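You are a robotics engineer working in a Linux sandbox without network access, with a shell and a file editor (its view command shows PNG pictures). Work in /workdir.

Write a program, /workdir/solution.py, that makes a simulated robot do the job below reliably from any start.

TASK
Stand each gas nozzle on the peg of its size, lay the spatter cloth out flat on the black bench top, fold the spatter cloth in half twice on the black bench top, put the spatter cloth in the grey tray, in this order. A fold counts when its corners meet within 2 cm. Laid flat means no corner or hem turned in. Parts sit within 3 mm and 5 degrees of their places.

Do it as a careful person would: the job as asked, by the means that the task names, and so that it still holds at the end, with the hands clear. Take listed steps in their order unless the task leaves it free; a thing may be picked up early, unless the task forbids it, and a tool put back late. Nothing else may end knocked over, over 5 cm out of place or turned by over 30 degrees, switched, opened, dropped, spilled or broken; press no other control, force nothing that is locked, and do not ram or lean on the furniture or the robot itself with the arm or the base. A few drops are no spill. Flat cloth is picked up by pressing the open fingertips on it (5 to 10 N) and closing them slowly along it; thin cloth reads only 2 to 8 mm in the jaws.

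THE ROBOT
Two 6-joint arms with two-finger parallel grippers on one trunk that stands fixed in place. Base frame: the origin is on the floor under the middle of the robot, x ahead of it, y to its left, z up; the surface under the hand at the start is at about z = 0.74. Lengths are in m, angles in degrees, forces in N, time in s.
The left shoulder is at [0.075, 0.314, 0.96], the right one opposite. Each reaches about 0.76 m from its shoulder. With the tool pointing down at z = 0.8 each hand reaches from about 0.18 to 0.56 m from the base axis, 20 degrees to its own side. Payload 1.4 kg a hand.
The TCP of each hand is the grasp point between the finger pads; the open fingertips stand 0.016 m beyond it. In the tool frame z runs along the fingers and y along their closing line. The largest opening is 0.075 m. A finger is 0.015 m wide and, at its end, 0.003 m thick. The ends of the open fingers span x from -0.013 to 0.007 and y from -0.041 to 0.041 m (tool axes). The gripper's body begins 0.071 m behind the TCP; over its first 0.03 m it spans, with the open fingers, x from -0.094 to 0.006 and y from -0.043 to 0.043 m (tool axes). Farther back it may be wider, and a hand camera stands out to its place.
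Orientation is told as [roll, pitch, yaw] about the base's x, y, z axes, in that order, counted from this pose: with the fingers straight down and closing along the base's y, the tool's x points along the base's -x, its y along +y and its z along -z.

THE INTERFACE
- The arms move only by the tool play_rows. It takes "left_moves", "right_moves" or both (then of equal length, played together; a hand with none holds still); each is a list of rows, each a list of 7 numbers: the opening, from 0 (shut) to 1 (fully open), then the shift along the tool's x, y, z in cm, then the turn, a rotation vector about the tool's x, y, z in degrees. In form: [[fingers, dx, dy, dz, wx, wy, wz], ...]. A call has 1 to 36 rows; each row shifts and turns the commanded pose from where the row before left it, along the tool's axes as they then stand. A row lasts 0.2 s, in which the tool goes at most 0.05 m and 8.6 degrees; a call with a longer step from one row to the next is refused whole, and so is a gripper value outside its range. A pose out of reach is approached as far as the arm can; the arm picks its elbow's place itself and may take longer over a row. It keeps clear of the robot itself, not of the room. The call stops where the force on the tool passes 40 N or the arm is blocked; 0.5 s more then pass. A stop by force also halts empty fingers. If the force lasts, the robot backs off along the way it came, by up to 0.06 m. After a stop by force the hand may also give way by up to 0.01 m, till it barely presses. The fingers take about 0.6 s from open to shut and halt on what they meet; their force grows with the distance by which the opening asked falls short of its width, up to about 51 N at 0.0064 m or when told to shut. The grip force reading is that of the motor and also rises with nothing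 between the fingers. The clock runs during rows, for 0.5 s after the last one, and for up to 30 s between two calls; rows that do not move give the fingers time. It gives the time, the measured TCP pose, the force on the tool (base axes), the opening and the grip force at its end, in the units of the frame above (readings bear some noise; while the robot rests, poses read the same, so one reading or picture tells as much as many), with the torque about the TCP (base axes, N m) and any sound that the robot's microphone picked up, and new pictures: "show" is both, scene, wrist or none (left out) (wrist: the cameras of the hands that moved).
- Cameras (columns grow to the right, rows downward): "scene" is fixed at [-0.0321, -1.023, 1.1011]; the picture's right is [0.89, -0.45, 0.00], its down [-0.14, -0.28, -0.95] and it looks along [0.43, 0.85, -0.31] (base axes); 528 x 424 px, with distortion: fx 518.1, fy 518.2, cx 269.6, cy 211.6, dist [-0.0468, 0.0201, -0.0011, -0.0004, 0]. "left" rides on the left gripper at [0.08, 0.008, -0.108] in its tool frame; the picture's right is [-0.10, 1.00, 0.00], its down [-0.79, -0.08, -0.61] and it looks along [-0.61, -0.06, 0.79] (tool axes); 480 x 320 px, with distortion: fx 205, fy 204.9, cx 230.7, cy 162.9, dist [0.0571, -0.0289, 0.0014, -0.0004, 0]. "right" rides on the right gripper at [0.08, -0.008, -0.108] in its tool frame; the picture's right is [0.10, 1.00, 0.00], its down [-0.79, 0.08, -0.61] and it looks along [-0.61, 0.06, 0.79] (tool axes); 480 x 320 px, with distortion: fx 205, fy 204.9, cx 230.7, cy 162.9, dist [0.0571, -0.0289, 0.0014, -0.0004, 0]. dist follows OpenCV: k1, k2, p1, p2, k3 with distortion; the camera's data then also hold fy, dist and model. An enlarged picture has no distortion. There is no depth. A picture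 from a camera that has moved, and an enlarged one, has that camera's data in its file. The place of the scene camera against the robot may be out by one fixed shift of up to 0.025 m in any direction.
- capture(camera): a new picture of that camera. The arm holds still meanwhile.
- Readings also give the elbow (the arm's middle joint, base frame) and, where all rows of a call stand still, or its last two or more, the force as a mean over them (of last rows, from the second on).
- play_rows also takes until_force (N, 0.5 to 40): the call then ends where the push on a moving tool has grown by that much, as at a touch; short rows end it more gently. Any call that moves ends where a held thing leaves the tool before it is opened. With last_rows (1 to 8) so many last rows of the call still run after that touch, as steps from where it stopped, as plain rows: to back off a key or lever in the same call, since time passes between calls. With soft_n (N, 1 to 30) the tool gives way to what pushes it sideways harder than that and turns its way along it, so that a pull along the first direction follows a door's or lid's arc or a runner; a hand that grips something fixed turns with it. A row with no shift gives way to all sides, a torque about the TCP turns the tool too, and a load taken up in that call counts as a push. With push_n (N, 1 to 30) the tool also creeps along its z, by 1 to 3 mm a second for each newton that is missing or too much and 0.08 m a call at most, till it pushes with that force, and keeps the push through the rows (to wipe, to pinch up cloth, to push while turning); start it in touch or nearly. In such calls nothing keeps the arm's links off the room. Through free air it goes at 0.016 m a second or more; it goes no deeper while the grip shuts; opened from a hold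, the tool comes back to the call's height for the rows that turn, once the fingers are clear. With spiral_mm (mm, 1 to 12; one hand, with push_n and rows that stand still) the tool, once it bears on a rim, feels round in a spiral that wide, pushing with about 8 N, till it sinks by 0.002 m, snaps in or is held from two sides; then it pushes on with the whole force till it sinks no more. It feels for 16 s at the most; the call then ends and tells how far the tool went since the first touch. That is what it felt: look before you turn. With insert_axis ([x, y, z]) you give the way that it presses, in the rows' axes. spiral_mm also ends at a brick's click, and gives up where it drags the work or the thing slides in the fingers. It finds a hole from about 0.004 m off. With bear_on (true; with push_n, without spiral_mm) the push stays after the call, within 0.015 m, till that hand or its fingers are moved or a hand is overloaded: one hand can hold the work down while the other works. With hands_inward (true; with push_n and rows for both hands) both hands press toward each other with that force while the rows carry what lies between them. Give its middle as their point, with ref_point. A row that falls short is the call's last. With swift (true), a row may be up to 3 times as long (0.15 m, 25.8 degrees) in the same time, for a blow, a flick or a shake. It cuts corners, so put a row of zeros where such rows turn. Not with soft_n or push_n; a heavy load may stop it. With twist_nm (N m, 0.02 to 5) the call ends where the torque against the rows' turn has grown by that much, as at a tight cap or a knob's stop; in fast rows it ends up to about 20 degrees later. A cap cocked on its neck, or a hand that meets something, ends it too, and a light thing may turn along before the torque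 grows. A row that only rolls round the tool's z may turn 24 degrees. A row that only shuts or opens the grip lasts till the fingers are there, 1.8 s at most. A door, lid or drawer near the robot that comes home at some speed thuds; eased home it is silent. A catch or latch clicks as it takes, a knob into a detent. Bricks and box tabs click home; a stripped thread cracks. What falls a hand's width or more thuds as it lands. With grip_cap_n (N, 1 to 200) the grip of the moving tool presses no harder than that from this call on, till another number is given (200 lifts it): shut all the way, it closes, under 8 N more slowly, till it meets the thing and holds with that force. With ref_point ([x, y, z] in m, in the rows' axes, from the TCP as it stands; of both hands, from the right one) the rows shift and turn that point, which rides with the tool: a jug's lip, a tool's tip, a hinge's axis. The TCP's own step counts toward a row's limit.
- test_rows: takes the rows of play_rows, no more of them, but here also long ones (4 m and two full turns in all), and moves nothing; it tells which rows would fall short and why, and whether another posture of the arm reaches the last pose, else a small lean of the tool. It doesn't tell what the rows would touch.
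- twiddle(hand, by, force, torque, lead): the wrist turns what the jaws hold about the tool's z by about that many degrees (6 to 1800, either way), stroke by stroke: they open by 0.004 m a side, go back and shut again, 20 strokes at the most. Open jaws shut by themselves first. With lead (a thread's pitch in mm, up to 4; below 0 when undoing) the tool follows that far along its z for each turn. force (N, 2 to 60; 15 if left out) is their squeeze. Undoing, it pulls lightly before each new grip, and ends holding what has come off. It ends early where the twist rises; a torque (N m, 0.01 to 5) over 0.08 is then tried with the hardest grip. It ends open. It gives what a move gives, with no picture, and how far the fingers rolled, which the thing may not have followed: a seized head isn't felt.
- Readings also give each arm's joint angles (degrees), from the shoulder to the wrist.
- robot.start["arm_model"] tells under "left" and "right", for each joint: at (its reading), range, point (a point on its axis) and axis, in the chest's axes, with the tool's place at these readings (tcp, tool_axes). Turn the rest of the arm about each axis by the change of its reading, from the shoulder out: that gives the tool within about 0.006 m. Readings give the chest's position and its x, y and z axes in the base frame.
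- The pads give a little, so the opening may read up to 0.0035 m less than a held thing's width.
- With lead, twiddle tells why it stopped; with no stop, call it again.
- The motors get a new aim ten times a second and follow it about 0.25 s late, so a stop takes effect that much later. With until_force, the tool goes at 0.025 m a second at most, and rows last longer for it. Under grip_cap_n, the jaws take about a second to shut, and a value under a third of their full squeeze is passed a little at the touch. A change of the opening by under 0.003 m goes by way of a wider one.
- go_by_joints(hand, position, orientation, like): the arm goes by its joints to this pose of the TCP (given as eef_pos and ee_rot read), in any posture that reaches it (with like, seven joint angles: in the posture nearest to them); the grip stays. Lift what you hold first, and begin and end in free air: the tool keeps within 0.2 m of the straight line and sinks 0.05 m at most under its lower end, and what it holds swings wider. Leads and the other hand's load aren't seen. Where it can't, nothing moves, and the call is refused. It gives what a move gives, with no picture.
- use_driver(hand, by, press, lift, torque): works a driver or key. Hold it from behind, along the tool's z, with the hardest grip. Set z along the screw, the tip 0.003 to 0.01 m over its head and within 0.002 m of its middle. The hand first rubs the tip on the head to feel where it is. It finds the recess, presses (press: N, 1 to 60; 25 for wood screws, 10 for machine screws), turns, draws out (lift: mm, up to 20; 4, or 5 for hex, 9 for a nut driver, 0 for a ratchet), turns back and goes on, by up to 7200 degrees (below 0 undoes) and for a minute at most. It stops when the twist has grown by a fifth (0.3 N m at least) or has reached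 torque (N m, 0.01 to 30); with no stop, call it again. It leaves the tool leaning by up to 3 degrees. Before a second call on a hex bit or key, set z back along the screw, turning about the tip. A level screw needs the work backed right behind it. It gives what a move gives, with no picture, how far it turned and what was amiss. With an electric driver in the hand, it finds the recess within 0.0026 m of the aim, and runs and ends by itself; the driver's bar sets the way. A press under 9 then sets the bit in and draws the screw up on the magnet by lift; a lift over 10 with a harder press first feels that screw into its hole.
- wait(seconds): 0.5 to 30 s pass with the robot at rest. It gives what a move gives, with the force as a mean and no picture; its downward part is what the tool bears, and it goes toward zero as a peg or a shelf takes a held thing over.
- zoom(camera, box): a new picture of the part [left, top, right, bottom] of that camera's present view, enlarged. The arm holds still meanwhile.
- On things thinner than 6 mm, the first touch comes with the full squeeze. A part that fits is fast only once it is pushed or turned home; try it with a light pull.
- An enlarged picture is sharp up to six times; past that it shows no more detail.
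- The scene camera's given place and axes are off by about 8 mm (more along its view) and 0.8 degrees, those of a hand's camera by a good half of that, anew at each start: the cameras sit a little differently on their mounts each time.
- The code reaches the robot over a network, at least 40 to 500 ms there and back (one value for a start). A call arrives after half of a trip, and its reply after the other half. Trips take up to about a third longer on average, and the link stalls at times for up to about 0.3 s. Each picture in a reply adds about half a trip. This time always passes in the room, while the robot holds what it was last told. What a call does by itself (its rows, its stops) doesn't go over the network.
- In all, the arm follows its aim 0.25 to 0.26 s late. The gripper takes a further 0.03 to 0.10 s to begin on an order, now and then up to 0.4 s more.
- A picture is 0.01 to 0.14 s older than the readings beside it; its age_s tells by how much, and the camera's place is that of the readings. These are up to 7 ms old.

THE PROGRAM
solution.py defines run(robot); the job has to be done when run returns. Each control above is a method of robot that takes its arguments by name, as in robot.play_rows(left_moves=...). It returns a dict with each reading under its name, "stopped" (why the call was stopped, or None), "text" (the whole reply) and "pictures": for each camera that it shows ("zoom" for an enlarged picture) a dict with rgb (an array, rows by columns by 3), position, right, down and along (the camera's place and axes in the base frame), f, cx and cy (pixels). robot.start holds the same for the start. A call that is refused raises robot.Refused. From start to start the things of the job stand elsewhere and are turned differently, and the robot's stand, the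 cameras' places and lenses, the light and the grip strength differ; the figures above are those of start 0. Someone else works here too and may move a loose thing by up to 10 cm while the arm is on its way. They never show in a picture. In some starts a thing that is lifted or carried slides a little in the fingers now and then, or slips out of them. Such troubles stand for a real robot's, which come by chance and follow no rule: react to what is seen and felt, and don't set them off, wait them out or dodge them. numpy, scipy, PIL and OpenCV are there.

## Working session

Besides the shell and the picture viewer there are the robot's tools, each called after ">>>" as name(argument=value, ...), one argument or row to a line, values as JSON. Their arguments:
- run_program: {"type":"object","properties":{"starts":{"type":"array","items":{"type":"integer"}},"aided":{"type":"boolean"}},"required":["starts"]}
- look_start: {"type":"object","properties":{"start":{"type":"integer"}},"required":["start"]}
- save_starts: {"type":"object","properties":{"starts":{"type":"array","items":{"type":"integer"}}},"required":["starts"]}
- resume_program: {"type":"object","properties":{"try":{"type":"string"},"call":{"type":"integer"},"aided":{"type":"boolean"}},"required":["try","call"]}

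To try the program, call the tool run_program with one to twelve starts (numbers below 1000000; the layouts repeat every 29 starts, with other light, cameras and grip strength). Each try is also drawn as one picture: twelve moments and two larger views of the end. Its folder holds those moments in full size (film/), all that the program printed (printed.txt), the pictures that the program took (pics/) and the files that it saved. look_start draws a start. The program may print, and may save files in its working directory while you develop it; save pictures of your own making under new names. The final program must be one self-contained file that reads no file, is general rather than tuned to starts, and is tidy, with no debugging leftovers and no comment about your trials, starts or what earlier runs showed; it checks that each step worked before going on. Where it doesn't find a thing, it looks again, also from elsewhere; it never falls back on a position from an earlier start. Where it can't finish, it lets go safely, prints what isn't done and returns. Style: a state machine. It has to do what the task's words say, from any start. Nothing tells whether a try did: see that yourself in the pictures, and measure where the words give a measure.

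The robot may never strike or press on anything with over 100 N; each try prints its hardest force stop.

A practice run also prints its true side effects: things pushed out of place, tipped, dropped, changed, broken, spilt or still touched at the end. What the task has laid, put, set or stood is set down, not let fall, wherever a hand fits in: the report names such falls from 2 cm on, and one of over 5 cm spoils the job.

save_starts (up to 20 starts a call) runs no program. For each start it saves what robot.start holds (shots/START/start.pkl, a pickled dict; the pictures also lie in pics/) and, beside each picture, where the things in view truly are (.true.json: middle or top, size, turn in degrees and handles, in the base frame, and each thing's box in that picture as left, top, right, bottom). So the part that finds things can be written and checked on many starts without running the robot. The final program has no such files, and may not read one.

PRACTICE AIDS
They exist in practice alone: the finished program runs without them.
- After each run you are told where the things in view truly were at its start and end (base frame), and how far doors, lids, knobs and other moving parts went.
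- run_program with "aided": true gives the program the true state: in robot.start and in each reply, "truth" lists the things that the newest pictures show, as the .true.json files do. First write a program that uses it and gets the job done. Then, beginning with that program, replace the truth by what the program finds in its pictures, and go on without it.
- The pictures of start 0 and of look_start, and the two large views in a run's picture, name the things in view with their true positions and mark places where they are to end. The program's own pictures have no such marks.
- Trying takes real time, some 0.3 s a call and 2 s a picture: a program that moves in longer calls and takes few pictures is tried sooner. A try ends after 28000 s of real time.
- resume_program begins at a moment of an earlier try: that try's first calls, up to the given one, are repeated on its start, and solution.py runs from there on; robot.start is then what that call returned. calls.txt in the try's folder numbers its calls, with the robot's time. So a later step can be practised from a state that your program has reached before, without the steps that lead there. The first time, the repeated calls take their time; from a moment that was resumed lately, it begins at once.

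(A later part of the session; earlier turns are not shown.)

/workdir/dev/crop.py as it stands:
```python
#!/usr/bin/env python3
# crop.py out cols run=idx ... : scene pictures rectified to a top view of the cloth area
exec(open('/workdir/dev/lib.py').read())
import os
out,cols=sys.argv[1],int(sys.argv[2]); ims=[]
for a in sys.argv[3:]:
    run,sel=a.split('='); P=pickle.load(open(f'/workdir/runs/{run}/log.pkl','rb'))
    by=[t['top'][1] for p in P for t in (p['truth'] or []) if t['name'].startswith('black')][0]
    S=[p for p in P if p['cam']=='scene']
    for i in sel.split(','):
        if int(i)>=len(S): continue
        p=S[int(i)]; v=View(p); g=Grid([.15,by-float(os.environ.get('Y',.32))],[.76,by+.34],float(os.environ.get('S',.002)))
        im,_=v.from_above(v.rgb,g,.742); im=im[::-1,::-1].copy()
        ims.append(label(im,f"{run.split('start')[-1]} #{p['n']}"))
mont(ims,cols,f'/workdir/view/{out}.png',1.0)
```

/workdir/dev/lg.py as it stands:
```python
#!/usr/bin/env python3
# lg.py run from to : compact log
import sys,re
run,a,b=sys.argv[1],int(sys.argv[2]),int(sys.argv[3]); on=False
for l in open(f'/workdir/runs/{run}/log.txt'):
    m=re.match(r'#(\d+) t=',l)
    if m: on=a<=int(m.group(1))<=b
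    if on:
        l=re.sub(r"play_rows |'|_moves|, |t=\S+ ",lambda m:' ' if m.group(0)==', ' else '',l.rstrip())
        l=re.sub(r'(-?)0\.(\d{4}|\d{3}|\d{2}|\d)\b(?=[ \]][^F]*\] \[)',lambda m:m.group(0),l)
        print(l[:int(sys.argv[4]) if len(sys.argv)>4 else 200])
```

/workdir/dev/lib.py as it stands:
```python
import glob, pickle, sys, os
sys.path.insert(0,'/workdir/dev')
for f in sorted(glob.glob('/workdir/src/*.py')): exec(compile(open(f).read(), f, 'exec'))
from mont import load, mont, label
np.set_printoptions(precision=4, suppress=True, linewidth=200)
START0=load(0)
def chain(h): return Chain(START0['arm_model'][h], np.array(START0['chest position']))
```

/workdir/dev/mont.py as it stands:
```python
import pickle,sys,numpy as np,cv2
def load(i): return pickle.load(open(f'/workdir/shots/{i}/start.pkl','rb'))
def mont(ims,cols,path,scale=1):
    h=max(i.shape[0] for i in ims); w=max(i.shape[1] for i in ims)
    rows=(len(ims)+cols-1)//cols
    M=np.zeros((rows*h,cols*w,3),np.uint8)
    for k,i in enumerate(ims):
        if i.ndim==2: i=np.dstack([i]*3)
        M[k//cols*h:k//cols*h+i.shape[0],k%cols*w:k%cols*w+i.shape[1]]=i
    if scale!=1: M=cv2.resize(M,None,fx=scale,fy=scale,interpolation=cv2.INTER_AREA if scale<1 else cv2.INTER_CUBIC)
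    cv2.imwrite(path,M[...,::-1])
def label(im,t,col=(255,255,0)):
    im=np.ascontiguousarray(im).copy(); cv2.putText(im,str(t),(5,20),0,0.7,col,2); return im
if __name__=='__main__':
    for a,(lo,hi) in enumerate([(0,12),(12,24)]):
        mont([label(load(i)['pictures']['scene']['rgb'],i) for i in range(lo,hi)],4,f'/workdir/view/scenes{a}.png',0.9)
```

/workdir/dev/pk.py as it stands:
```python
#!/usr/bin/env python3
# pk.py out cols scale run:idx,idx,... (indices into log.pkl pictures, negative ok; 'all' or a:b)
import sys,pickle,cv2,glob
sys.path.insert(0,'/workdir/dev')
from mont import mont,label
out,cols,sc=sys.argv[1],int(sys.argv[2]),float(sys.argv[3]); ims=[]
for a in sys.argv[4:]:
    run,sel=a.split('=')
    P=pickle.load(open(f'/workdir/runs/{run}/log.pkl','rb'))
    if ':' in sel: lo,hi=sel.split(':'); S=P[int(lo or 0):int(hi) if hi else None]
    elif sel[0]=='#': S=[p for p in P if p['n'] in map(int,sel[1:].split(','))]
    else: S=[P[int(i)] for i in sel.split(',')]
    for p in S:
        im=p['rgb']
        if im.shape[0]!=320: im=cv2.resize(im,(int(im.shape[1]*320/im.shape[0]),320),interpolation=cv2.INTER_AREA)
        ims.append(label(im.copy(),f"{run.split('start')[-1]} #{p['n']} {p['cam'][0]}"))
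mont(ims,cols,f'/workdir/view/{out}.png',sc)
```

>>> run_program(
  starts=[1,3,5,10,14,16,21,24,2,9],
  aided=true,
)

```text
start 1: the program ran to its end; ended at 305 s after 167 calls; force stops 0; side effects: none; picture: runs/044_start1/film.png
truly, at the start (base frame, m): ten millimetre gas nozzle middle [0.388, 0.447, 0.756], turned -37.0 degrees; thirteen millimetre gas nozzle middle [0.467, 0.362, 0.758], turned -84.0 degrees; sixteen millimetre gas nozzle middle [0.412, 0.398, 0.759], turned -49.0 degrees; nineteen millimetre gas nozzle middle [0.491, 0.42, 0.761], turned -2.0 degrees; twenty-two millimetre gas nozzle middle [0.573, 0.395, 0.762], turned 152.0 degrees; twenty-five millimetre gas nozzle middle [0.499, 0.472, 0.763], turned 113.0 degrees; spatter cloth middle [0.43, 0.041, 0.745], its own corners [[0.397, 0.009, 0.744], [0.306, -0.185, 0.741], [0.324, -0.053, 0.742], [0.591, 0.266, 0.765]], 51% lying open; black bench top top [0.55, 0.02, 0.74], turned -90.0 degrees; grey tray top [0.436, -0.385, 0.744], turned -109.0 degrees
truly, at the end (base frame, m): ten millimetre gas nozzle middle [0.388, 0.447, 0.756], turned -37.0 degrees; thirteen millimetre gas nozzle middle [0.467, 0.362, 0.758], turned -84.0 degrees; sixteen millimetre gas nozzle middle [0.412, 0.398, 0.759], turned -49.0 degrees; nineteen millimetre gas nozzle middle [0.491, 0.42, 0.761], turned -2.0 degrees; twenty-two millimetre gas nozzle middle [0.573, 0.395, 0.762], turned 152.0 degrees; twenty-five millimetre gas nozzle middle [0.499, 0.472, 0.763], turned 113.0 degrees; spatter cloth middle [0.557, 0.183, 0.756], its own corners [[0.623, 0.359, 0.743], [0.444, 0.308, 0.772], [0.433, -0.028, 0.741], [0.633, 0.274, 0.741]], 43% lying open; black bench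 top top [0.55, 0.02, 0.74], turned -90.0 degrees; grey tray top [0.436, -0.385, 0.744], turned -109.0 degrees; grey tray middle [0.436, -0.385, 0.757], turned -109.0 degrees
#38 [1.8][2.2] hang[314,247] dx[-8,17] t49 laid[-39,-13,-1,2] nosmooth [-39,-13,-1,2] 20
#94 [1.8,0.0][2.2] hang[315,261] dx[12,-2] t49 laid[-27,-15,-15,0] [-1,0,-17,6] 25
#121 T the cloth has slipped out
#148 T a corner of the cloth is not where it was
#167 TROUBLE the left hand does not reach the cloth
real 835

start 3: the program ran to its end; ended at 345 s after 252 calls; force stops 0; side effects: spatter cloth is still touched; picture: runs/044_start3/film.png
truly, at the start (base frame, m): ten millimetre gas nozzle middle [0.576, 0.411, 0.756], turned 22.0 degrees; thirteen millimetre gas nozzle middle [0.347, 0.555, 0.758], turned 43.0 degrees; sixteen millimetre gas nozzle middle [0.516, 0.437, 0.759], turned 3.0 degrees; nineteen millimetre gas nozzle middle [0.486, 0.507, 0.761], turned 97.0 degrees; twenty-two millimetre gas nozzle middle [0.401, 0.509, 0.762], turned -118.0 degrees; twenty-five millimetre gas nozzle middle [0.506, 0.582, 0.763], turned 49.0 degrees; spatter cloth middle [0.509, 0.082, 0.745], its own corners [[0.477, 0.049, 0.744], [0.394, -0.148, 0.741], [0.406, -0.016, 0.742], [0.662, 0.312, 0.765]], 51% lying open; black bench top top [0.6, 0.07, 0.74], turned -90.0 degrees; grey tray top [0.519, -0.32, 0.744], turned -85.0 degrees
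truly, at the end (base frame, m): ten millimetre gas nozzle middle [0.576, 0.411, 0.756], turned 22.0 degrees; thirteen millimetre gas nozzle middle [0.347, 0.555, 0.758], turned 43.0 degrees; sixteen millimetre gas nozzle middle [0.516, 0.437, 0.759], turned 3.0 degrees; nineteen millimetre gas nozzle middle [0.486, 0.507, 0.761], turned 97.0 degrees; twenty-two millimetre gas nozzle middle [0.401, 0.509, 0.762], turned -118.0 degrees; twenty-five millimetre gas nozzle middle [0.506, 0.582, 0.763], turned 49.0 degrees; spatter cloth middle [0.546, 0.078, 0.869], its own corners [[0.561, 0.302, 0.782], [0.54, -0.131, 0.792], [0.562, -0.137, 0.789], [0.574, 0.294, 0.812]], 10% lying open; grey tray middle [0.519, -0.32, 0.757], turned -85.0 degrees; nozzle leaflet middle [0.812, 0.282, 0.873], turned -84.0 degrees
#59 T the fingers get no hold on the cloth
#109 T the fingers get no hold on the cloth
#163 T the fingers get no hold on the cloth
#222 [1.8,0.0][0.0][1.9] hang[315,231] dx[55,28] t60 laid[-39,-17,-1,2] [-11,-14,-3,2] 17
#252 TROUBLE the hands do not reach far enough
real 1094

start 5: the program ran to its end; ended at 464 s after 358 calls; force stops 0; side effects: none; picture: runs/044_start5/film.png
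truly, at the start (base frame, m): ten millimetre gas nozzle middle [0.416, 0.41, 0.756], turned 133.0 degrees; thirteen millimetre gas nozzle middle [0.365, 0.492, 0.758], turned -154.0 degrees; sixteen millimetre gas nozzle middle [0.306, 0.417, 0.759], turned -116.0 degrees; nineteen millimetre gas nozzle middle [0.567, 0.499, 0.761], turned -131.0 degrees; twenty-two millimetre gas nozzle middle [0.473, 0.343, 0.762], turned -62.0 degrees; twenty-five millimetre gas nozzle middle [0.604, 0.345, 0.763], turned -87.0 degrees; spatter cloth middle [0.462, -0.047, 0.745], its own corners [[0.424, -0.073, 0.744], [0.306, -0.252, 0.741], [0.343, -0.124, 0.742], [0.654, 0.153, 0.765]], 52% lying open; black bench top top [0.6, -0.03, 0.74], turned -90.0 degrees; grey tray top [0.469, -0.455, 0.744], turned -95.0 degrees; wide bush middle [0.445, 0.79, 0.757], turned -90.0 degrees; corner boss middle [0.5, 0.79, 0.757], turned -90.0 degrees
truly, at the end (base frame, m): ten millimetre gas nozzle middle [0.416, 0.41, 0.756], turned 133.0 degrees; sixteen millimetre gas nozzle middle [0.306, 0.417, 0.759], turned -116.0 degrees; nineteen millimetre gas nozzle middle [0.567, 0.499, 0.761], turned -131.0 degrees; twenty-two millimetre gas nozzle middle [0.473, 0.343, 0.762], turned -62.0 degrees; twenty-five millimetre gas nozzle middle [0.604, 0.345, 0.763], turned -87.0 degrees; spatter cloth middle [0.382, -0.079, 0.75], its own corners [[0.368, 0.084, 0.769], [0.364, 0.001, 0.741], [0.497, -0.025, 0.741], [0.462, 0.043, 0.741]], 31% lying open; black bench top top [0.6, -0.03, 0.74], turned -90.0 degrees; grey tray top [0.469, -0.455, 0.744], turned -95.0 degrees; grey tray middle [0.469, -0.455, 0.757], turned -95.0 degrees
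#53 [2.3][0.0][1.9] hang[292,227] dx[31,69] t60 laid[-13,-15,1,-3] nosmooth [-13,-15,1,-3] 11
#93 [2.3,1.9] hang[290,228] dx[37,-6] t60 laid[-32,-48,0,-3] [-3,-22,-1,6] 19
#151 [8.7,0.0][1.9] hang[297,232] dx[42,27] t60 laid[-35,-35,1,0] [-10,-21,-1,5] 16
#195 [2.7,2.3] hang[298,267] dx[56,-5] t58 laid[-35,-20,1,-2] [-1,-7,-3,4] 14
#243 f1 [2.3,1.5] dz [-30,5] [18,7][-11,5] z [9,1,1,5]
#290 p2 ['[2.3,2.3]']
#291 f2 hangz [15,5,86,90] [19, 50] max 164 0-1[10,82] 3-2[-34,65] 0-3[-85,44] 1-2[-129,27] z[29,1,1,1]
slid max 170 0-1[4,83] 3-2[-37,65] 0-3[-93,41] 1-2[-134,23] z[28,1,1,1]
#358 TROUBLE the fingers get no hold on the folded cloth
real 1240

start 10: the program ran to its end; ended at 307 s after 179 calls; force stops 0; side effects: spatter cloth is still touched; picture: runs/044_start10/film.png
truly, at the start (base frame, m): ten millimetre gas nozzle middle [0.449, 0.48, 0.756], turned 47.0 degrees; thirteen millimetre gas nozzle middle [0.584, 0.433, 0.758], turned 77.0 degrees; sixteen millimetre gas nozzle middle [0.323, 0.357, 0.759], turned -120.0 degrees; nineteen millimetre gas nozzle middle [0.382, 0.352, 0.761], turned 14.0 degrees; twenty-two millimetre gas nozzle middle [0.637, 0.454, 0.762], turned 86.0 degrees; twenty-five millimetre gas nozzle middle [0.469, 0.361, 0.763], turned 137.0 degrees; spatter cloth middle [0.44, -0.046, 0.745], its own corners [[0.4, -0.069, 0.744], [0.267, -0.236, 0.741], [0.315, -0.112, 0.742], [0.649, 0.135, 0.765]], 52% lying open; black bench top top [0.6, -0.03, 0.74], turned -90.0 degrees; grey tray top [0.508, -0.455, 0.744], turned -92.0 degrees
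truly, at the end (base frame, m): ten millimetre gas nozzle middle [0.449, 0.48, 0.756], turned 47.0 degrees; thirteen millimetre gas nozzle middle [0.584, 0.433, 0.758], turned 77.0 degrees; sixteen millimetre gas nozzle middle [0.323, 0.357, 0.759], turned -120.0 degrees; nineteen millimetre gas nozzle middle [0.382, 0.352, 0.761], turned 14.0 degrees; twenty-two millimetre gas nozzle middle [0.637, 0.454, 0.762], turned 86.0 degrees; twenty-five millimetre gas nozzle middle [0.469, 0.361, 0.763], turned 137.0 degrees; spatter cloth middle [0.381, -0.033, 0.743], its own corners [[0.461, 0.191, 0.743], [0.466, -0.241, 0.741], [0.47, -0.244, 0.743], [0.446, 0.179, 0.743]], 48% lying open; black bench top top [0.6, -0.03, 0.74], turned -90.0 degrees; grey tray top [0.508, -0.455, 0.744], turned -92.0 degrees; grey tray middle [0.508, -0.455, 0.757], turned -92.0 degrees
#65 [2.0][0.0][0.0][2.0] hang[296,269] dx[50,65] t61 laid[-15,-6,-1,-11] nosmooth [-15,-6,-1,-11] 15
#106 [2.0,2.0] hang[317,219] dx[28,152] t60 laid[-16,-15,-1,1] [-2,-8,-1,4] 8
#153 f1 [2.0,2.3] dz [-26,-4] [22,6][-3,5] z [4,1,2,3]
#179 p2 ['[2.0,2.0]']
#179 TROUBLE the fingers get no hold on the doubled cloth
real 826

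start 14: the program ran to its end; ended at 553 s after 309 calls; force stops 0; side effects: none; picture: runs/044_start14/film.png
truly, at the start (base frame, m): ten millimetre gas nozzle middle [0.405, 0.496, 0.756], turned 58.0 degrees; thirteen millimetre gas nozzle middle [0.295, 0.395, 0.758], turned -3.0 degrees; sixteen millimetre gas nozzle middle [0.34, 0.44, 0.759], turned -85.0 degrees; nineteen millimetre gas nozzle middle [0.488, 0.425, 0.761], turned 105.0 degrees; twenty-two millimetre gas nozzle middle [0.538, 0.446, 0.762], turned 90.0 degrees; twenty-five millimetre gas nozzle middle [0.411, 0.404, 0.763], turned 34.0 degrees; spatter cloth middle [0.346, 0.026, 0.745], its own corners [[0.308, 0.0, 0.744], [0.187, -0.177, 0.741], [0.226, -0.05, 0.742], [0.541, 0.222, 0.765]], 52% lying open; black bench top top [0.5, 0.02, 0.74], turned -90.0 degrees; grey tray top [0.422, -0.388, 0.744], turned -93.0 degrees; wide bush middle [0.345, 0.84, 0.757], turned -90.0 degrees; corner boss middle [0.4, 0.84, 0.757], turned -90.0 degrees; wide bush middle [0.345, 0.89, 0.757], turned -90.0 degrees
truly, at the end (base frame, m): ten millimetre gas nozzle middle [0.405, 0.496, 0.756], turned 58.0 degrees; thirteen millimetre gas nozzle middle [0.295, 0.395, 0.758], turned -3.0 degrees; sixteen millimetre gas nozzle middle [0.34, 0.44, 0.759], turned -85.0 degrees; nineteen millimetre gas nozzle middle [0.488, 0.425, 0.761], turned 105.0 degrees; twenty-two millimetre gas nozzle middle [0.538, 0.446, 0.762], turned 90.0 degrees; twenty-five millimetre gas nozzle middle [0.411, 0.404, 0.763], turned 34.0 degrees; spatter cloth middle [0.366, -0.075, 0.752], its own corners [[0.396, 0.06, 0.745], [0.345, -0.023, 0.741], [0.455, -0.016, 0.741], [0.483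, 0.047, 0.741]], 33% lying open; black bench top top [0.5, 0.02, 0.74], turned -90.0 degrees; grey tray top [0.422, -0.388, 0.744], turned -93.0 degrees; grey tray middle [0.422, -0.388, 0.757], turned -93.0 degrees
#43 [2.2][2.0] hang[294,236] dx[52,43] t50 laid[-17,-38,-2,-13] nosmooth [-17,-38,-2,-13] 28
#82 [1.8,2.2] hang[320,233] dx[48,71] t50 laid[-20,-56,-2,-3] [-3,-38,-3,3] 24
#129 [1.8,1.9] hang[317,200] dx[52,27] t50 laid[-24,-44,-2,-4] [-3,-25,-4,3] 19
#173 [1.9,1.9] hang[297,231] dx[59,3] t49 laid[-32,-80,-18,-2] [-5,-63,-17,0] 27
#210 f1 [1.8,2.0] dz [-1,52] [-12,-20][-80,58] z [1,3,3,1]
#245 p2 ['[2.2,2.2]']
#246 f2 hangz [36,38,58,87] [20, 46] max 153 0-1[47,82] 3-2[28,74] 0-3[-93,20] 1-2[-112,12] z[4,1,1,1]
slid max 157 0-1[50,82] 3-2[27,77] 0-3[-93,17] 1-2[-116,12] z[3,1,1,1]
#309 TROUBLE the fingers get no hold on the folded cloth
real 1459

start 16: the program ran to its end; ended at 339 s after 228 calls; force stops 0; side effects: cloth tray is still touched; picture: runs/044_start16/film.png
truly, at the start (base frame, m): ten millimetre gas nozzle middle [0.509, 0.462, 0.756], turned 104.0 degrees; thirteen millimetre gas nozzle middle [0.572, 0.454, 0.758], turned 134.0 degrees; sixteen millimetre gas nozzle middle [0.584, 0.519, 0.759], turned -167.0 degrees; nineteen millimetre gas nozzle middle [0.449, 0.542, 0.761], turned -46.0 degrees; twenty-two millimetre gas nozzle middle [0.389, 0.542, 0.762], turned -120.0 degrees; twenty-five millimetre gas nozzle middle [0.351, 0.387, 0.763], turned 68.0 degrees; spatter cloth middle [0.45, 0.046, 0.745], its own corners [[0.417, 0.014, 0.744], [0.323, -0.178, 0.741], [0.342, -0.046, 0.742], [0.614, 0.269, 0.765]], 51% lying open; black bench top top [0.6, 0.02, 0.74], turned -90.0 degrees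; grey tray top [0.45, -0.38, 0.744], turned -72.0 degrees; wide bush middle [0.445, 0.84, 0.757], turned -90.0 degrees; grey tray middle [0.45, -0.38, 0.757], turned -72.0 degrees
truly, at the end (base frame, m): ten millimetre gas nozzle middle [0.509, 0.462, 0.756], turned 104.0 degrees; thirteen millimetre gas nozzle middle [0.572, 0.454, 0.758], turned 134.0 degrees; sixteen millimetre gas nozzle middle [0.584, 0.519, 0.759], turned -167.0 degrees; nineteen millimetre gas nozzle middle [0.449, 0.542, 0.761], turned -46.0 degrees; twenty-two millimetre gas nozzle middle [0.389, 0.542, 0.762], turned -120.0 degrees; twenty-five millimetre gas nozzle middle [0.351, 0.387, 0.763], turned 68.0 degrees; spatter cloth middle [0.358, -0.086, 0.75], its own corners [[0.35, 0.096, 0.748], [0.357, 0.02, 0.741], [0.44, -0.018, 0.741], [0.482, 0.005, 0.741]], 33% lying open; black bench top top [0.6, 0.02, 0.74], turned -90.0 degrees; grey tray top [0.472, -0.389, 0.744], turned -77.0 degrees; grey tray middle [0.472, -0.389, 0.757], turned -77.0 degrees
#38 [1.7][2.3] hang[297,229] dx[46,22] t60 laid[-32,-38,-5,2] [-10,-26,-5,4] 20
#100 [7.9,0.0][2.0] hang[315,261] dx[28,56] t60 laid[-30,-28,-6,3] [-7,-15,-4,5] 19
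#135 [1.7,2.0] hang[302,225] dx[45,7] t60 laid[-21,-21,-4,-3] [-6,-7,-3,2] 19
#185 f1 [1.7,2.0] dz [2,-32] [-9,20][30,29] z [9,1,1,1]
#218 p2 ['[2.3,2.6]']
#219 f2 hangz [14,6,40,127] [25, 45] max 160 0-1[-7,76] 3-2[42,23] 0-3[-132,91] 1-2[-83,38] z[8,1,1,1]
#228 TROUBLE the hands do not get to their places
real 964

start 21: the program ran to its end; ended at 113 s after 85 calls; force stops 0; side effects: none; picture: runs/044_start21/film.png
truly, at the start (base frame, m): ten millimetre gas nozzle middle [0.378, 0.471, 0.756], turned 170.0 degrees; thirteen millimetre gas nozzle middle [0.285, 0.463, 0.758], turned 46.0 degrees; sixteen millimetre gas nozzle middle [0.468, 0.596, 0.759], turned -119.0 degrees; nineteen millimetre gas nozzle middle [0.408, 0.623, 0.761], turned 20.0 degrees; twenty-two millimetre gas nozzle middle [0.387, 0.542, 0.762], turned 0.0 degrees; twenty-five millimetre gas nozzle middle [0.571, 0.507, 0.763], turned -29.0 degrees; spatter cloth middle [0.515, 0.141, 0.745], its own corners [[0.477, 0.116, 0.744], [0.351, -0.058, 0.741], [0.393, 0.073, 0.742], [0.729, 0.32, 0.752]], 52% lying open; black bench top top [0.6, 0.12, 0.74], turned -90.0 degrees; grey tray top [0.555, -0.311, 0.744], turned -92.0 degrees
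truly, at the end (base frame, m): ten millimetre gas nozzle middle [0.378, 0.471, 0.756], turned 170.0 degrees; thirteen millimetre gas nozzle middle [0.285, 0.463, 0.758], turned 46.0 degrees; sixteen millimetre gas nozzle middle [0.468, 0.596, 0.759], turned -119.0 degrees; nineteen millimetre gas nozzle middle [0.408, 0.623, 0.761], turned 20.0 degrees; twenty-two millimetre gas nozzle middle [0.387, 0.542, 0.762], turned 0.0 degrees; twenty-five millimetre gas nozzle middle [0.571, 0.507, 0.763], turned -29.0 degrees; spatter cloth middle [0.391, 0.146, 0.748], its own corners [[0.267, 0.301, 0.748], [0.342, -0.083, 0.741], [0.384, 0.164, 0.748], [0.566, 0.344, 0.75]], 46% lying open; black bench top top [0.6, 0.12, 0.74], turned -90.0 degrees; grey tray top [0.555, -0.311, 0.744], turned -92.0 degrees; grey tray middle [0.555, -0.311, 0.757], turned -92.0 degrees; nozzle leaflet middle [0.823, 0.435, 0.873], turned -93.0 degrees
#40 [2.3][2.5] hang[262,89] dx[17,27] t60 laid[-49,-99,-184,-48] nosmooth [-49,-99,-184,-48] 35
#52 T the cloth shows no corner
#62 T the cloth shows no corner
#72 T the cloth shows no corner
#85 TROUBLE an edge of the cloth is not where it was
real 299

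start 24: the program ran to its end; ended at 215 s after 117 calls; force stops 0; side effects: spatter cloth is still touched; picture: runs/044_start24/film.png
truly, at the start (base frame, m): ten millimetre gas nozzle middle [0.445, 0.476, 0.756], turned -54.0 degrees; thirteen millimetre gas nozzle middle [0.465, 0.385, 0.758], turned 42.0 degrees; sixteen millimetre gas nozzle middle [0.304, 0.328, 0.759], turned -142.0 degrees; nineteen millimetre gas nozzle middle [0.616, 0.382, 0.761], turned 107.0 degrees; twenty-two millimetre gas nozzle middle [0.546, 0.419, 0.762], turned 110.0 degrees; twenty-five millimetre gas nozzle middle [0.381, 0.366, 0.763], turned -153.0 degrees; spatter cloth middle [0.501, -0.042, 0.745], its own corners [[0.464, -0.07, 0.744], [0.352, -0.252, 0.741], [0.384, -0.123, 0.742], [0.686, 0.163, 0.765]], 52% lying open; black bench top top [0.6, -0.03, 0.74], turned -90.0 degrees; grey tray top [0.484, -0.429, 0.744], turned -70.0 degrees; grey tray middle [0.484, -0.429, 0.757], turned -70.0 degrees; wide bush middle [0.445, 0.79, 0.757], turned -90.0 degrees
truly, at the end (base frame, m): ten millimetre gas nozzle middle [0.445, 0.476, 0.756], turned -54.0 degrees; thirteen millimetre gas nozzle middle [0.465, 0.385, 0.758], turned 42.0 degrees; sixteen millimetre gas nozzle middle [0.304, 0.328, 0.759], turned -142.0 degrees; nineteen millimetre gas nozzle middle [0.616, 0.382, 0.761], turned 107.0 degrees; twenty-two millimetre gas nozzle middle [0.546, 0.419, 0.762], turned 110.0 degrees; twenty-five millimetre gas nozzle middle [0.381, 0.366, 0.763], turned -153.0 degrees; spatter cloth middle [0.38, -0.013, 0.743], its own corners [[0.45, 0.214, 0.741], [0.46, -0.221, 0.741], [0.467, -0.226, 0.743], [0.465, 0.197, 0.741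]], 51% lying open; black bench top top [0.6, -0.03, 0.74], turned -90.0 degrees; grey tray top [0.484, -0.429, 0.744], turned -70.0 degrees; grey tray middle [0.484, -0.429, 0.757], turned -70.0 degrees
#42 [2.6][1.9] hang[292,234] dx[23,23] t61 laid[-11,-26,-1,-6] [1,-9,-1,3] 12
#90 f1 [1.9,2.7] dz [0,2] [-13,12][-6,8] z [1,1,3,1]
#117 p2 ['[2.0,1.9]']
#117 TROUBLE the fingers get no hold on the doubled cloth
real 593

start 2: the program ran to its end; ended at 143 s after 96 calls; force stops 0; side effects: none; picture: runs/044_start2/film.png
truly, at the start (base frame, m): ten millimetre gas nozzle middle [0.421, 0.461, 0.756], turned -51.0 degrees; thirteen millimetre gas nozzle middle [0.381, 0.414, 0.758], turned 133.0 degrees; sixteen millimetre gas nozzle middle [0.37, 0.327, 0.759], turned -24.0 degrees; nineteen millimetre gas nozzle middle [0.494, 0.387, 0.761], turned 112.0 degrees; twenty-two millimetre gas nozzle middle [0.334, 0.464, 0.762], turned -111.0 degrees; twenty-five millimetre gas nozzle middle [0.301, 0.36, 0.763], turned 32.0 degrees; spatter cloth middle [0.414, -0.014, 0.745], its own corners [[0.381, -0.046, 0.744], [0.294, -0.241, 0.741], [0.309, -0.109, 0.742], [0.571, 0.214, 0.765]], 52% lying open; black bench top top [0.55, -0.03, 0.74], turned -90.0 degrees; grey tray top [0.408, -0.443, 0.744], turned -104.0 degrees; wide bush middle [0.395, 0.79, 0.757], turned -90.0 degrees; corner boss middle [0.45, 0.79, 0.757], turned -90.0 degrees; wide bush middle [0.395, 0.84, 0.757], turned -90.0 degrees; slotted top plate middle [0.32, 0.885, 0.766], turned -90.0 degrees; corner boss middle [0.5, 0.79, 0.757], turned -90.0 degrees
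truly, at the end (base frame, m): ten millimetre gas nozzle middle [0.421, 0.461, 0.756], turned -51.0 degrees; thirteen millimetre gas nozzle middle [0.381, 0.414, 0.758], turned 133.0 degrees; nineteen millimetre gas nozzle middle [0.494, 0.387, 0.761], turned 112.0 degrees; twenty-two millimetre gas nozzle middle [0.334, 0.464, 0.762], turned -111.0 degrees; twenty-five millimetre gas nozzle middle [0.301, 0.36, 0.763], turned 32.0 degrees; spatter cloth middle [0.626, 0.189, 0.774], its own corners [[0.534, 0.323, 0.786], [0.461, 0.167, 0.759], [0.703, 0.175, 0.864], [0.675, 0.196, 0.751]], 23% lying open; grey tray top [0.408, -0.443, 0.744], turned -104.0 degrees; grey tray middle [0.408, -0.443, 0.757], turned -104.0 degrees
#33 T the cloth has slipped out
#57 T the right hand does not reach the cloth
#70 T the right hand does not reach the cloth
#83 T the right hand does not reach the cloth
#96 TROUBLE the left hand does not reach the cloth
real 440

start 9: the program ran to its end; ended at 233 s after 173 calls; force stops 0; side effects: spatter cloth is still touched; picture: runs/044_start9/film.png
truly, at the start (base frame, m): ten millimetre gas nozzle middle [0.324, 0.467, 0.756], turned -64.0 degrees; thirteen millimetre gas nozzle middle [0.531, 0.441, 0.758], turned 64.0 degrees; sixteen millimetre gas nozzle middle [0.394, 0.433, 0.759], turned 120.0 degrees; nineteen millimetre gas nozzle middle [0.451, 0.391, 0.761], turned 170.0 degrees; twenty-two millimetre gas nozzle middle [0.674, 0.578, 0.762], turned 68.0 degrees; twenty-five millimetre gas nozzle middle [0.646, 0.404, 0.763], turned -13.0 degrees; spatter cloth middle [0.481, 0.056, 0.745], its own corners [[0.445, 0.027, 0.744], [0.34, -0.159, 0.741], [0.368, -0.029, 0.742],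 [0.659, 0.268, 0.765]], 51% lying open; black bench top top [0.6, 0.02, 0.74], turned -90.0 degrees; grey tray top [0.552, -0.376, 0.744], turned -103.0 degrees
truly, at the end (base frame, m): ten millimetre gas nozzle middle [0.324, 0.467, 0.756], turned -64.0 degrees; thirteen millimetre gas nozzle middle [0.531, 0.441, 0.758], turned 64.0 degrees; sixteen millimetre gas nozzle middle [0.394, 0.433, 0.759], turned 120.0 degrees; nineteen millimetre gas nozzle middle [0.451, 0.391, 0.761], turned 170.0 degrees; twenty-two millimetre gas nozzle middle [0.674, 0.578, 0.762], turned 68.0 degrees; twenty-five millimetre gas nozzle middle [0.646, 0.404, 0.763], turned -13.0 degrees; spatter cloth middle [0.46, 0.006, 0.742], its own corners [[0.282, 0.215, 0.741], [0.332, -0.189, 0.741], [0.646, -0.197, 0.741], [0.593, 0.238, 0.741]], 96% lying open; black bench top top [0.6, 0.02, 0.74], turned -90.0 degrees; grey tray top [0.552, -0.376, 0.744], turned -103.0 degrees; grey tray middle [0.552, -0.376, 0.757], turned -103.0 degrees; nozzle leaflet middle [0.808, 0.289, 0.873], turned -98.0 degrees
#41 [2.4][2.0] hang[290,272] dx[66,3] t60 laid[-52,-35,-10,-23] nosmooth [-52,-35,-10,-23] 16
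#82 [2.4,2.4] hang[314,266] dx[40,59] t59 laid[-54,-45,-19,2] [-37,-33,-14,1] 18
#115 T a corner of the cloth is not where it was
#143 T a corner of the cloth is not where it was
#173 TROUBLE the fingers get no hold on the cloth
real 637
```

```bash
cd /workdir; grep -n "scene" -A1 runs/044_start14/log.txt | grep -v "capture\|^--" | cut -c1-80 | head -24; S=.0015 Y=.3 python dev/crop.py a 4 044_start14=4,5,6,7,8,9,10,11
```

```text
41-#36 hang sides [356, 242, 422, 304] c0 [597, 180, 352] 0.17 383
48-#40 held sides [366, 289, 440, 250] c0 [317, 184, 2] 0.83 42
53-#43 laid sides [423, 312, 438, 337] c0 [221, 240, 3] 0.92 28
63-#51 smoothed sides [423, 312, 438, 337] c0 [221, 240, 2] 0.92 28
92-#75 hang sides [379, 252, 414, 318] c0 [578, 200, 335] 0.16 382
99-#79 held sides [382, 296, 438, 345] c0 [249, 204, 6] 0.9 31
104-#82 laid sides [420, 294, 438, 347] c0 [249, 227, 1] 0.92 29
117-#93 smoothed sides [437, 312, 437, 353] c0 [245, 241, 1] 0.96 24
151-#122 hang sides [385, 218, 432, 318] c0 [577, 201, 335] 0.16 389
158-#126 held sides [385, 300, 439, 344] c0 [249, 204, 4] 0.91 28
163-#129 laid sides [416, 306, 438, 346] c0 [249, 227, 1] 0.93 27
176-#140 smoothed sides [437, 325, 436, 353] c0 [246, 245, 1] 0.98 19
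207-#166 hang sides [383, 240, 431, 294] c0 [581, 200, 324] 0.16 376
214-#170 held sides [384, 263, 422, 347] c0 [251, 203, 1] 0.93 28
219-#173 laid sides [408, 270, 422, 348] c0 [251, 216, 1] 0.95 28
232-#184 smoothed sides [435, 287, 423, 350] c0 [251, 240, 1] 0.98 27
254-#201 hang sides [406, 60, 439, 11] c0 [434, 204, 26] 0.15 200
259-#203 hang sides [403, 60, 439, 9] c0 [506, 233, 45] 0.14 218
266-#207 held sides [363, 100, 440, 23] c0 [410, 228, 1] 0.56 28
271-#210 f1 gaps [-12, -20] [-80, 58] 0.57 20
304-#237 hang sides [84, 119, 134, 123] c0 [323, 53, 25] 0.2 262
309-#239 hang sides [80, 122, 127, 132] c0 [323, 129, 36] 0.2 279
316-#243 held sides [93, 113, 79, 95] c0 [339, 60, 5] 0.33 48
322-#246 f2 max 153 0-1 [47, 82] 3-2 [28, 74] 0-3 [-93, 20] 1-2 [-112, 12] 0.34 
```

View /workdir/view/a.png

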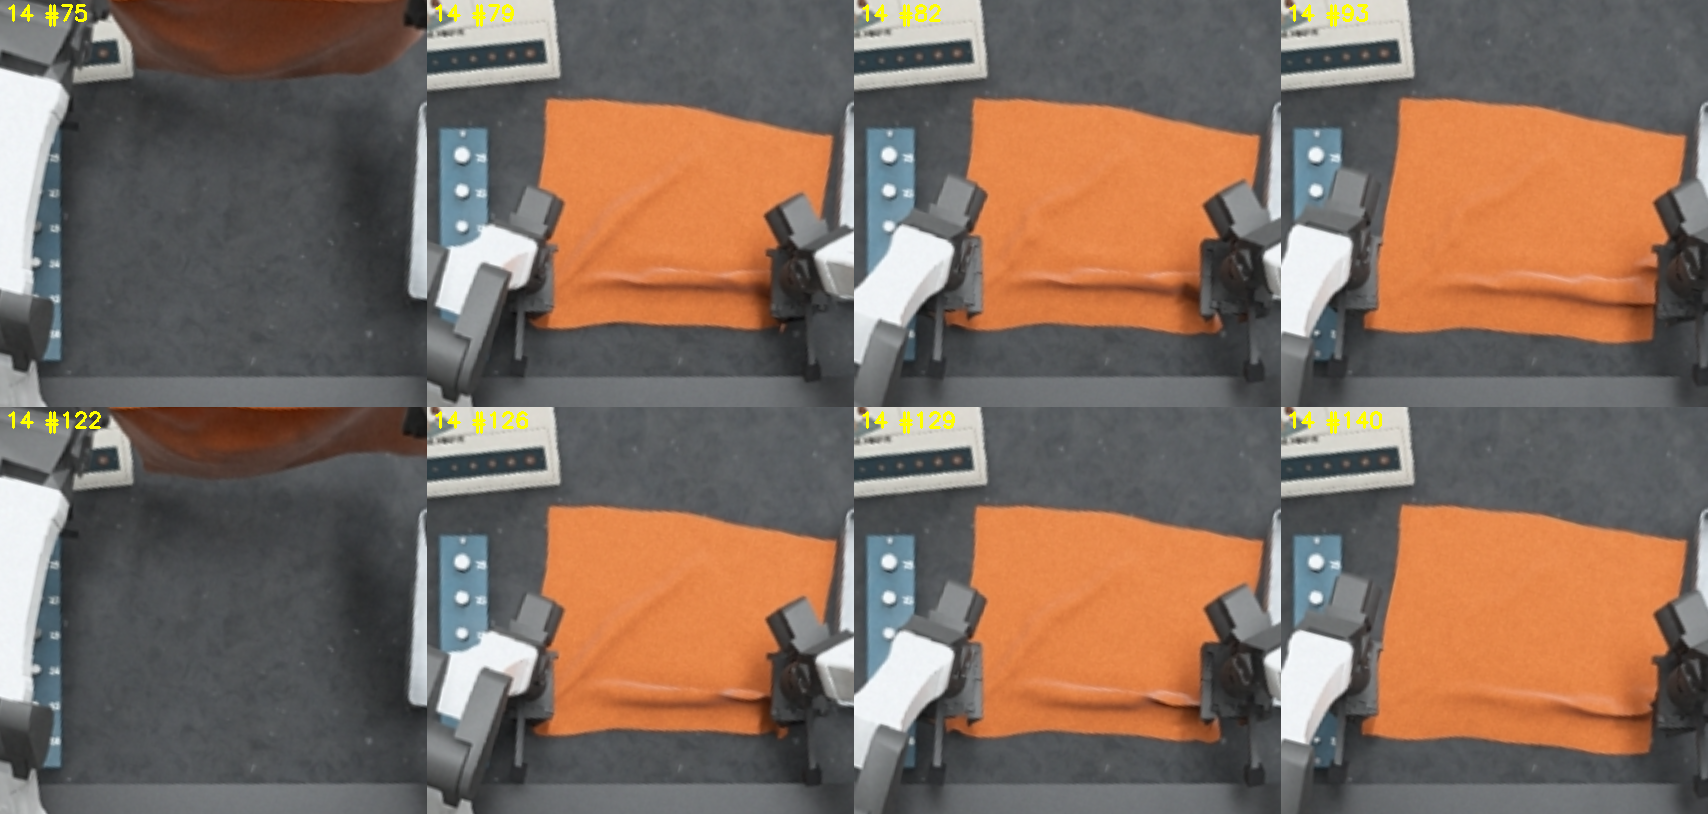

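```bash
cd /workdir; python dev/lg.py 044_start24 94 117 170 | grep -v "^  " | cut -c1-175 | tail -22; python dev/pk.py a 3 1.0 044_start24=-5:
```

```text
#103 {left: 5 right: 5} | l [0.2994 -0.0001 0.821] [3.3 -19.7 -88.4] F[-0.3 0.5 1.4] w0.0418 0.0 | r [0.4516 -0.001 0.8234] [3.4 -21.9 90.8] F[-0.8 -1.0 1.1] w0.0423 0.2
#104 zoom {camera: left box: [99 13 336 171]}
#105 zoom {camera: right box: [99 5 347 171]}
#106 {left: 1 right: 1} | l [0.2934 0.0028 0.7969] [3.4 -19.1 -88.6] F[0.3 0.0 0.9] w0.0418 0.0 | r [0.466 0.002 0.7955] [3.6 -21.0 90.3] F[-2.2 -1.9 -0.3] w0.0423 0.0
#107 {left: 2 right: 2} | l [0.2957 0.0003 0.7705] [3.7 -19.2 -88.6] F[-0.5 -0.3 0.5] w0.0418 0.1 | r [0.4757 -0.0014 0.7784] [3.0 -21.3 90.2] F[-3.8 -2.2 0.5] w0.0423 0.
#108 {left: 1 right: 1} | l [0.2937 0.0026 0.7688] [3.5 -19.0 -88.5] F[0.2 -0.9 0.1] w0.0418 0.0 | r [0.4753 -0.002 0.7736] [2.8 -21.3 90.2] F[2.6 1.2 0.1] w0.0423 0.0
#109 {left: 12 right: 12} | l [0.2943 0.0019 0.7583] [3.7 -19.1 -88.3] F[-0.3 1.0 10.4] w0.0417 0.0 | r [0.4718 -0.0037 0.7591] [3.1 -21.0 90.3] F[0.6 0.1 9.1] w0.0422 0.
#110 {left: 3 right: 3} | l [0.2948 0.0018 0.7585] [3.4 -19.0 -88.1] F[-0.5 1.3 9.7] w0.0417 0.0 | r [0.4718 -0.0037 0.7591] [3.1 -21.0 90.3] F[0.3 0.8 9.6] w0.0422 0.1
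#111 {left: 3 right: 3} | l [0.2957 0.0025 0.7585] [2.8 -19.1 -87.7] F[-0.8 0.9 7.1] w0.0417 0.1 | r [0.4711 -0.0026 0.7589] [2.7 -21.1 90.5] F[0.8 0.9 10.5] w0.0422 0.0
#112 {left: 3 right: 3} | l [0.2957 0.0025 0.7585] [2.8 -19.1 -87.7] F[-0.7 1.6 8.6] w0.0418 0.0 | r [0.4709 -0.0023 0.7594] [1.9 -21.5 90.7] F[0.1 -0.3 7.5] w0.0423 0.1
#113 {left: 3 right: 3} | l [0.2957 0.0025 0.7585] [2.8 -19.1 -87.7] F[-0.6 0.7 7.7] w0.0418 0.0 | r [0.4711 -0.0028 0.7598] [1.9 -21.5 90.7] F[-0.1 0.3 6.9] w0.0423 0.1
#114 {left: 3 right: 3} | l [0.2958 0.0026 0.7584] [2.5 -19.1 -87.6] F[-0.9 1.3 7.9] w0.0417 0.0 | r [0.4713 -0.0032 0.7598] [2.0 -21.6 90.6] F[-0.2 -0.6 6.6] w0.0423 0.1
#115 {left: 3 right: 3} | l [0.2958 0.0026 0.7584] [2.5 -19.1 -87.6] F[-0.9 1.0 7.6] w0.0417 0.1 | r [0.4715 -0.0033 0.7595] [2.4 -21.3 90.5] F[-1.9 -0.8 6.3] w0.0423 0.3
#116 {left: 12 right: 12} | l [0.306 -0.002 0.7589] [4.8 -19.8 -88.4] F[0.5 -0.3 5.6] w0.002 50.0 | r [0.4595 -0.0043 0.7596] [5.5 -21.3 89.4] F[-3.6 -1.8 7.1] w0.0019 50
#117 {left: 3 right: 3} | l [0.3087 -0.0037 0.7607] [5.1 -20.2 -88.2] F[1.1 -1.1 0.0] w0.002 50.3 | r [0.46 -0.0028 0.7617] [5.1 -21.6 89.8] F[-4.2 -3.4 0.7] w0.0019 50.2
#117 pinch [(l 2.0) (r 1.9)]
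#117 p2 [[2.0,1.9]]
#117 TROUBLE the fingers get no hold on the doubled cloth
Traceback (most recent call last):
<run_path>.Trouble: the fingers get no hold on the doubled cloth

real 593
```

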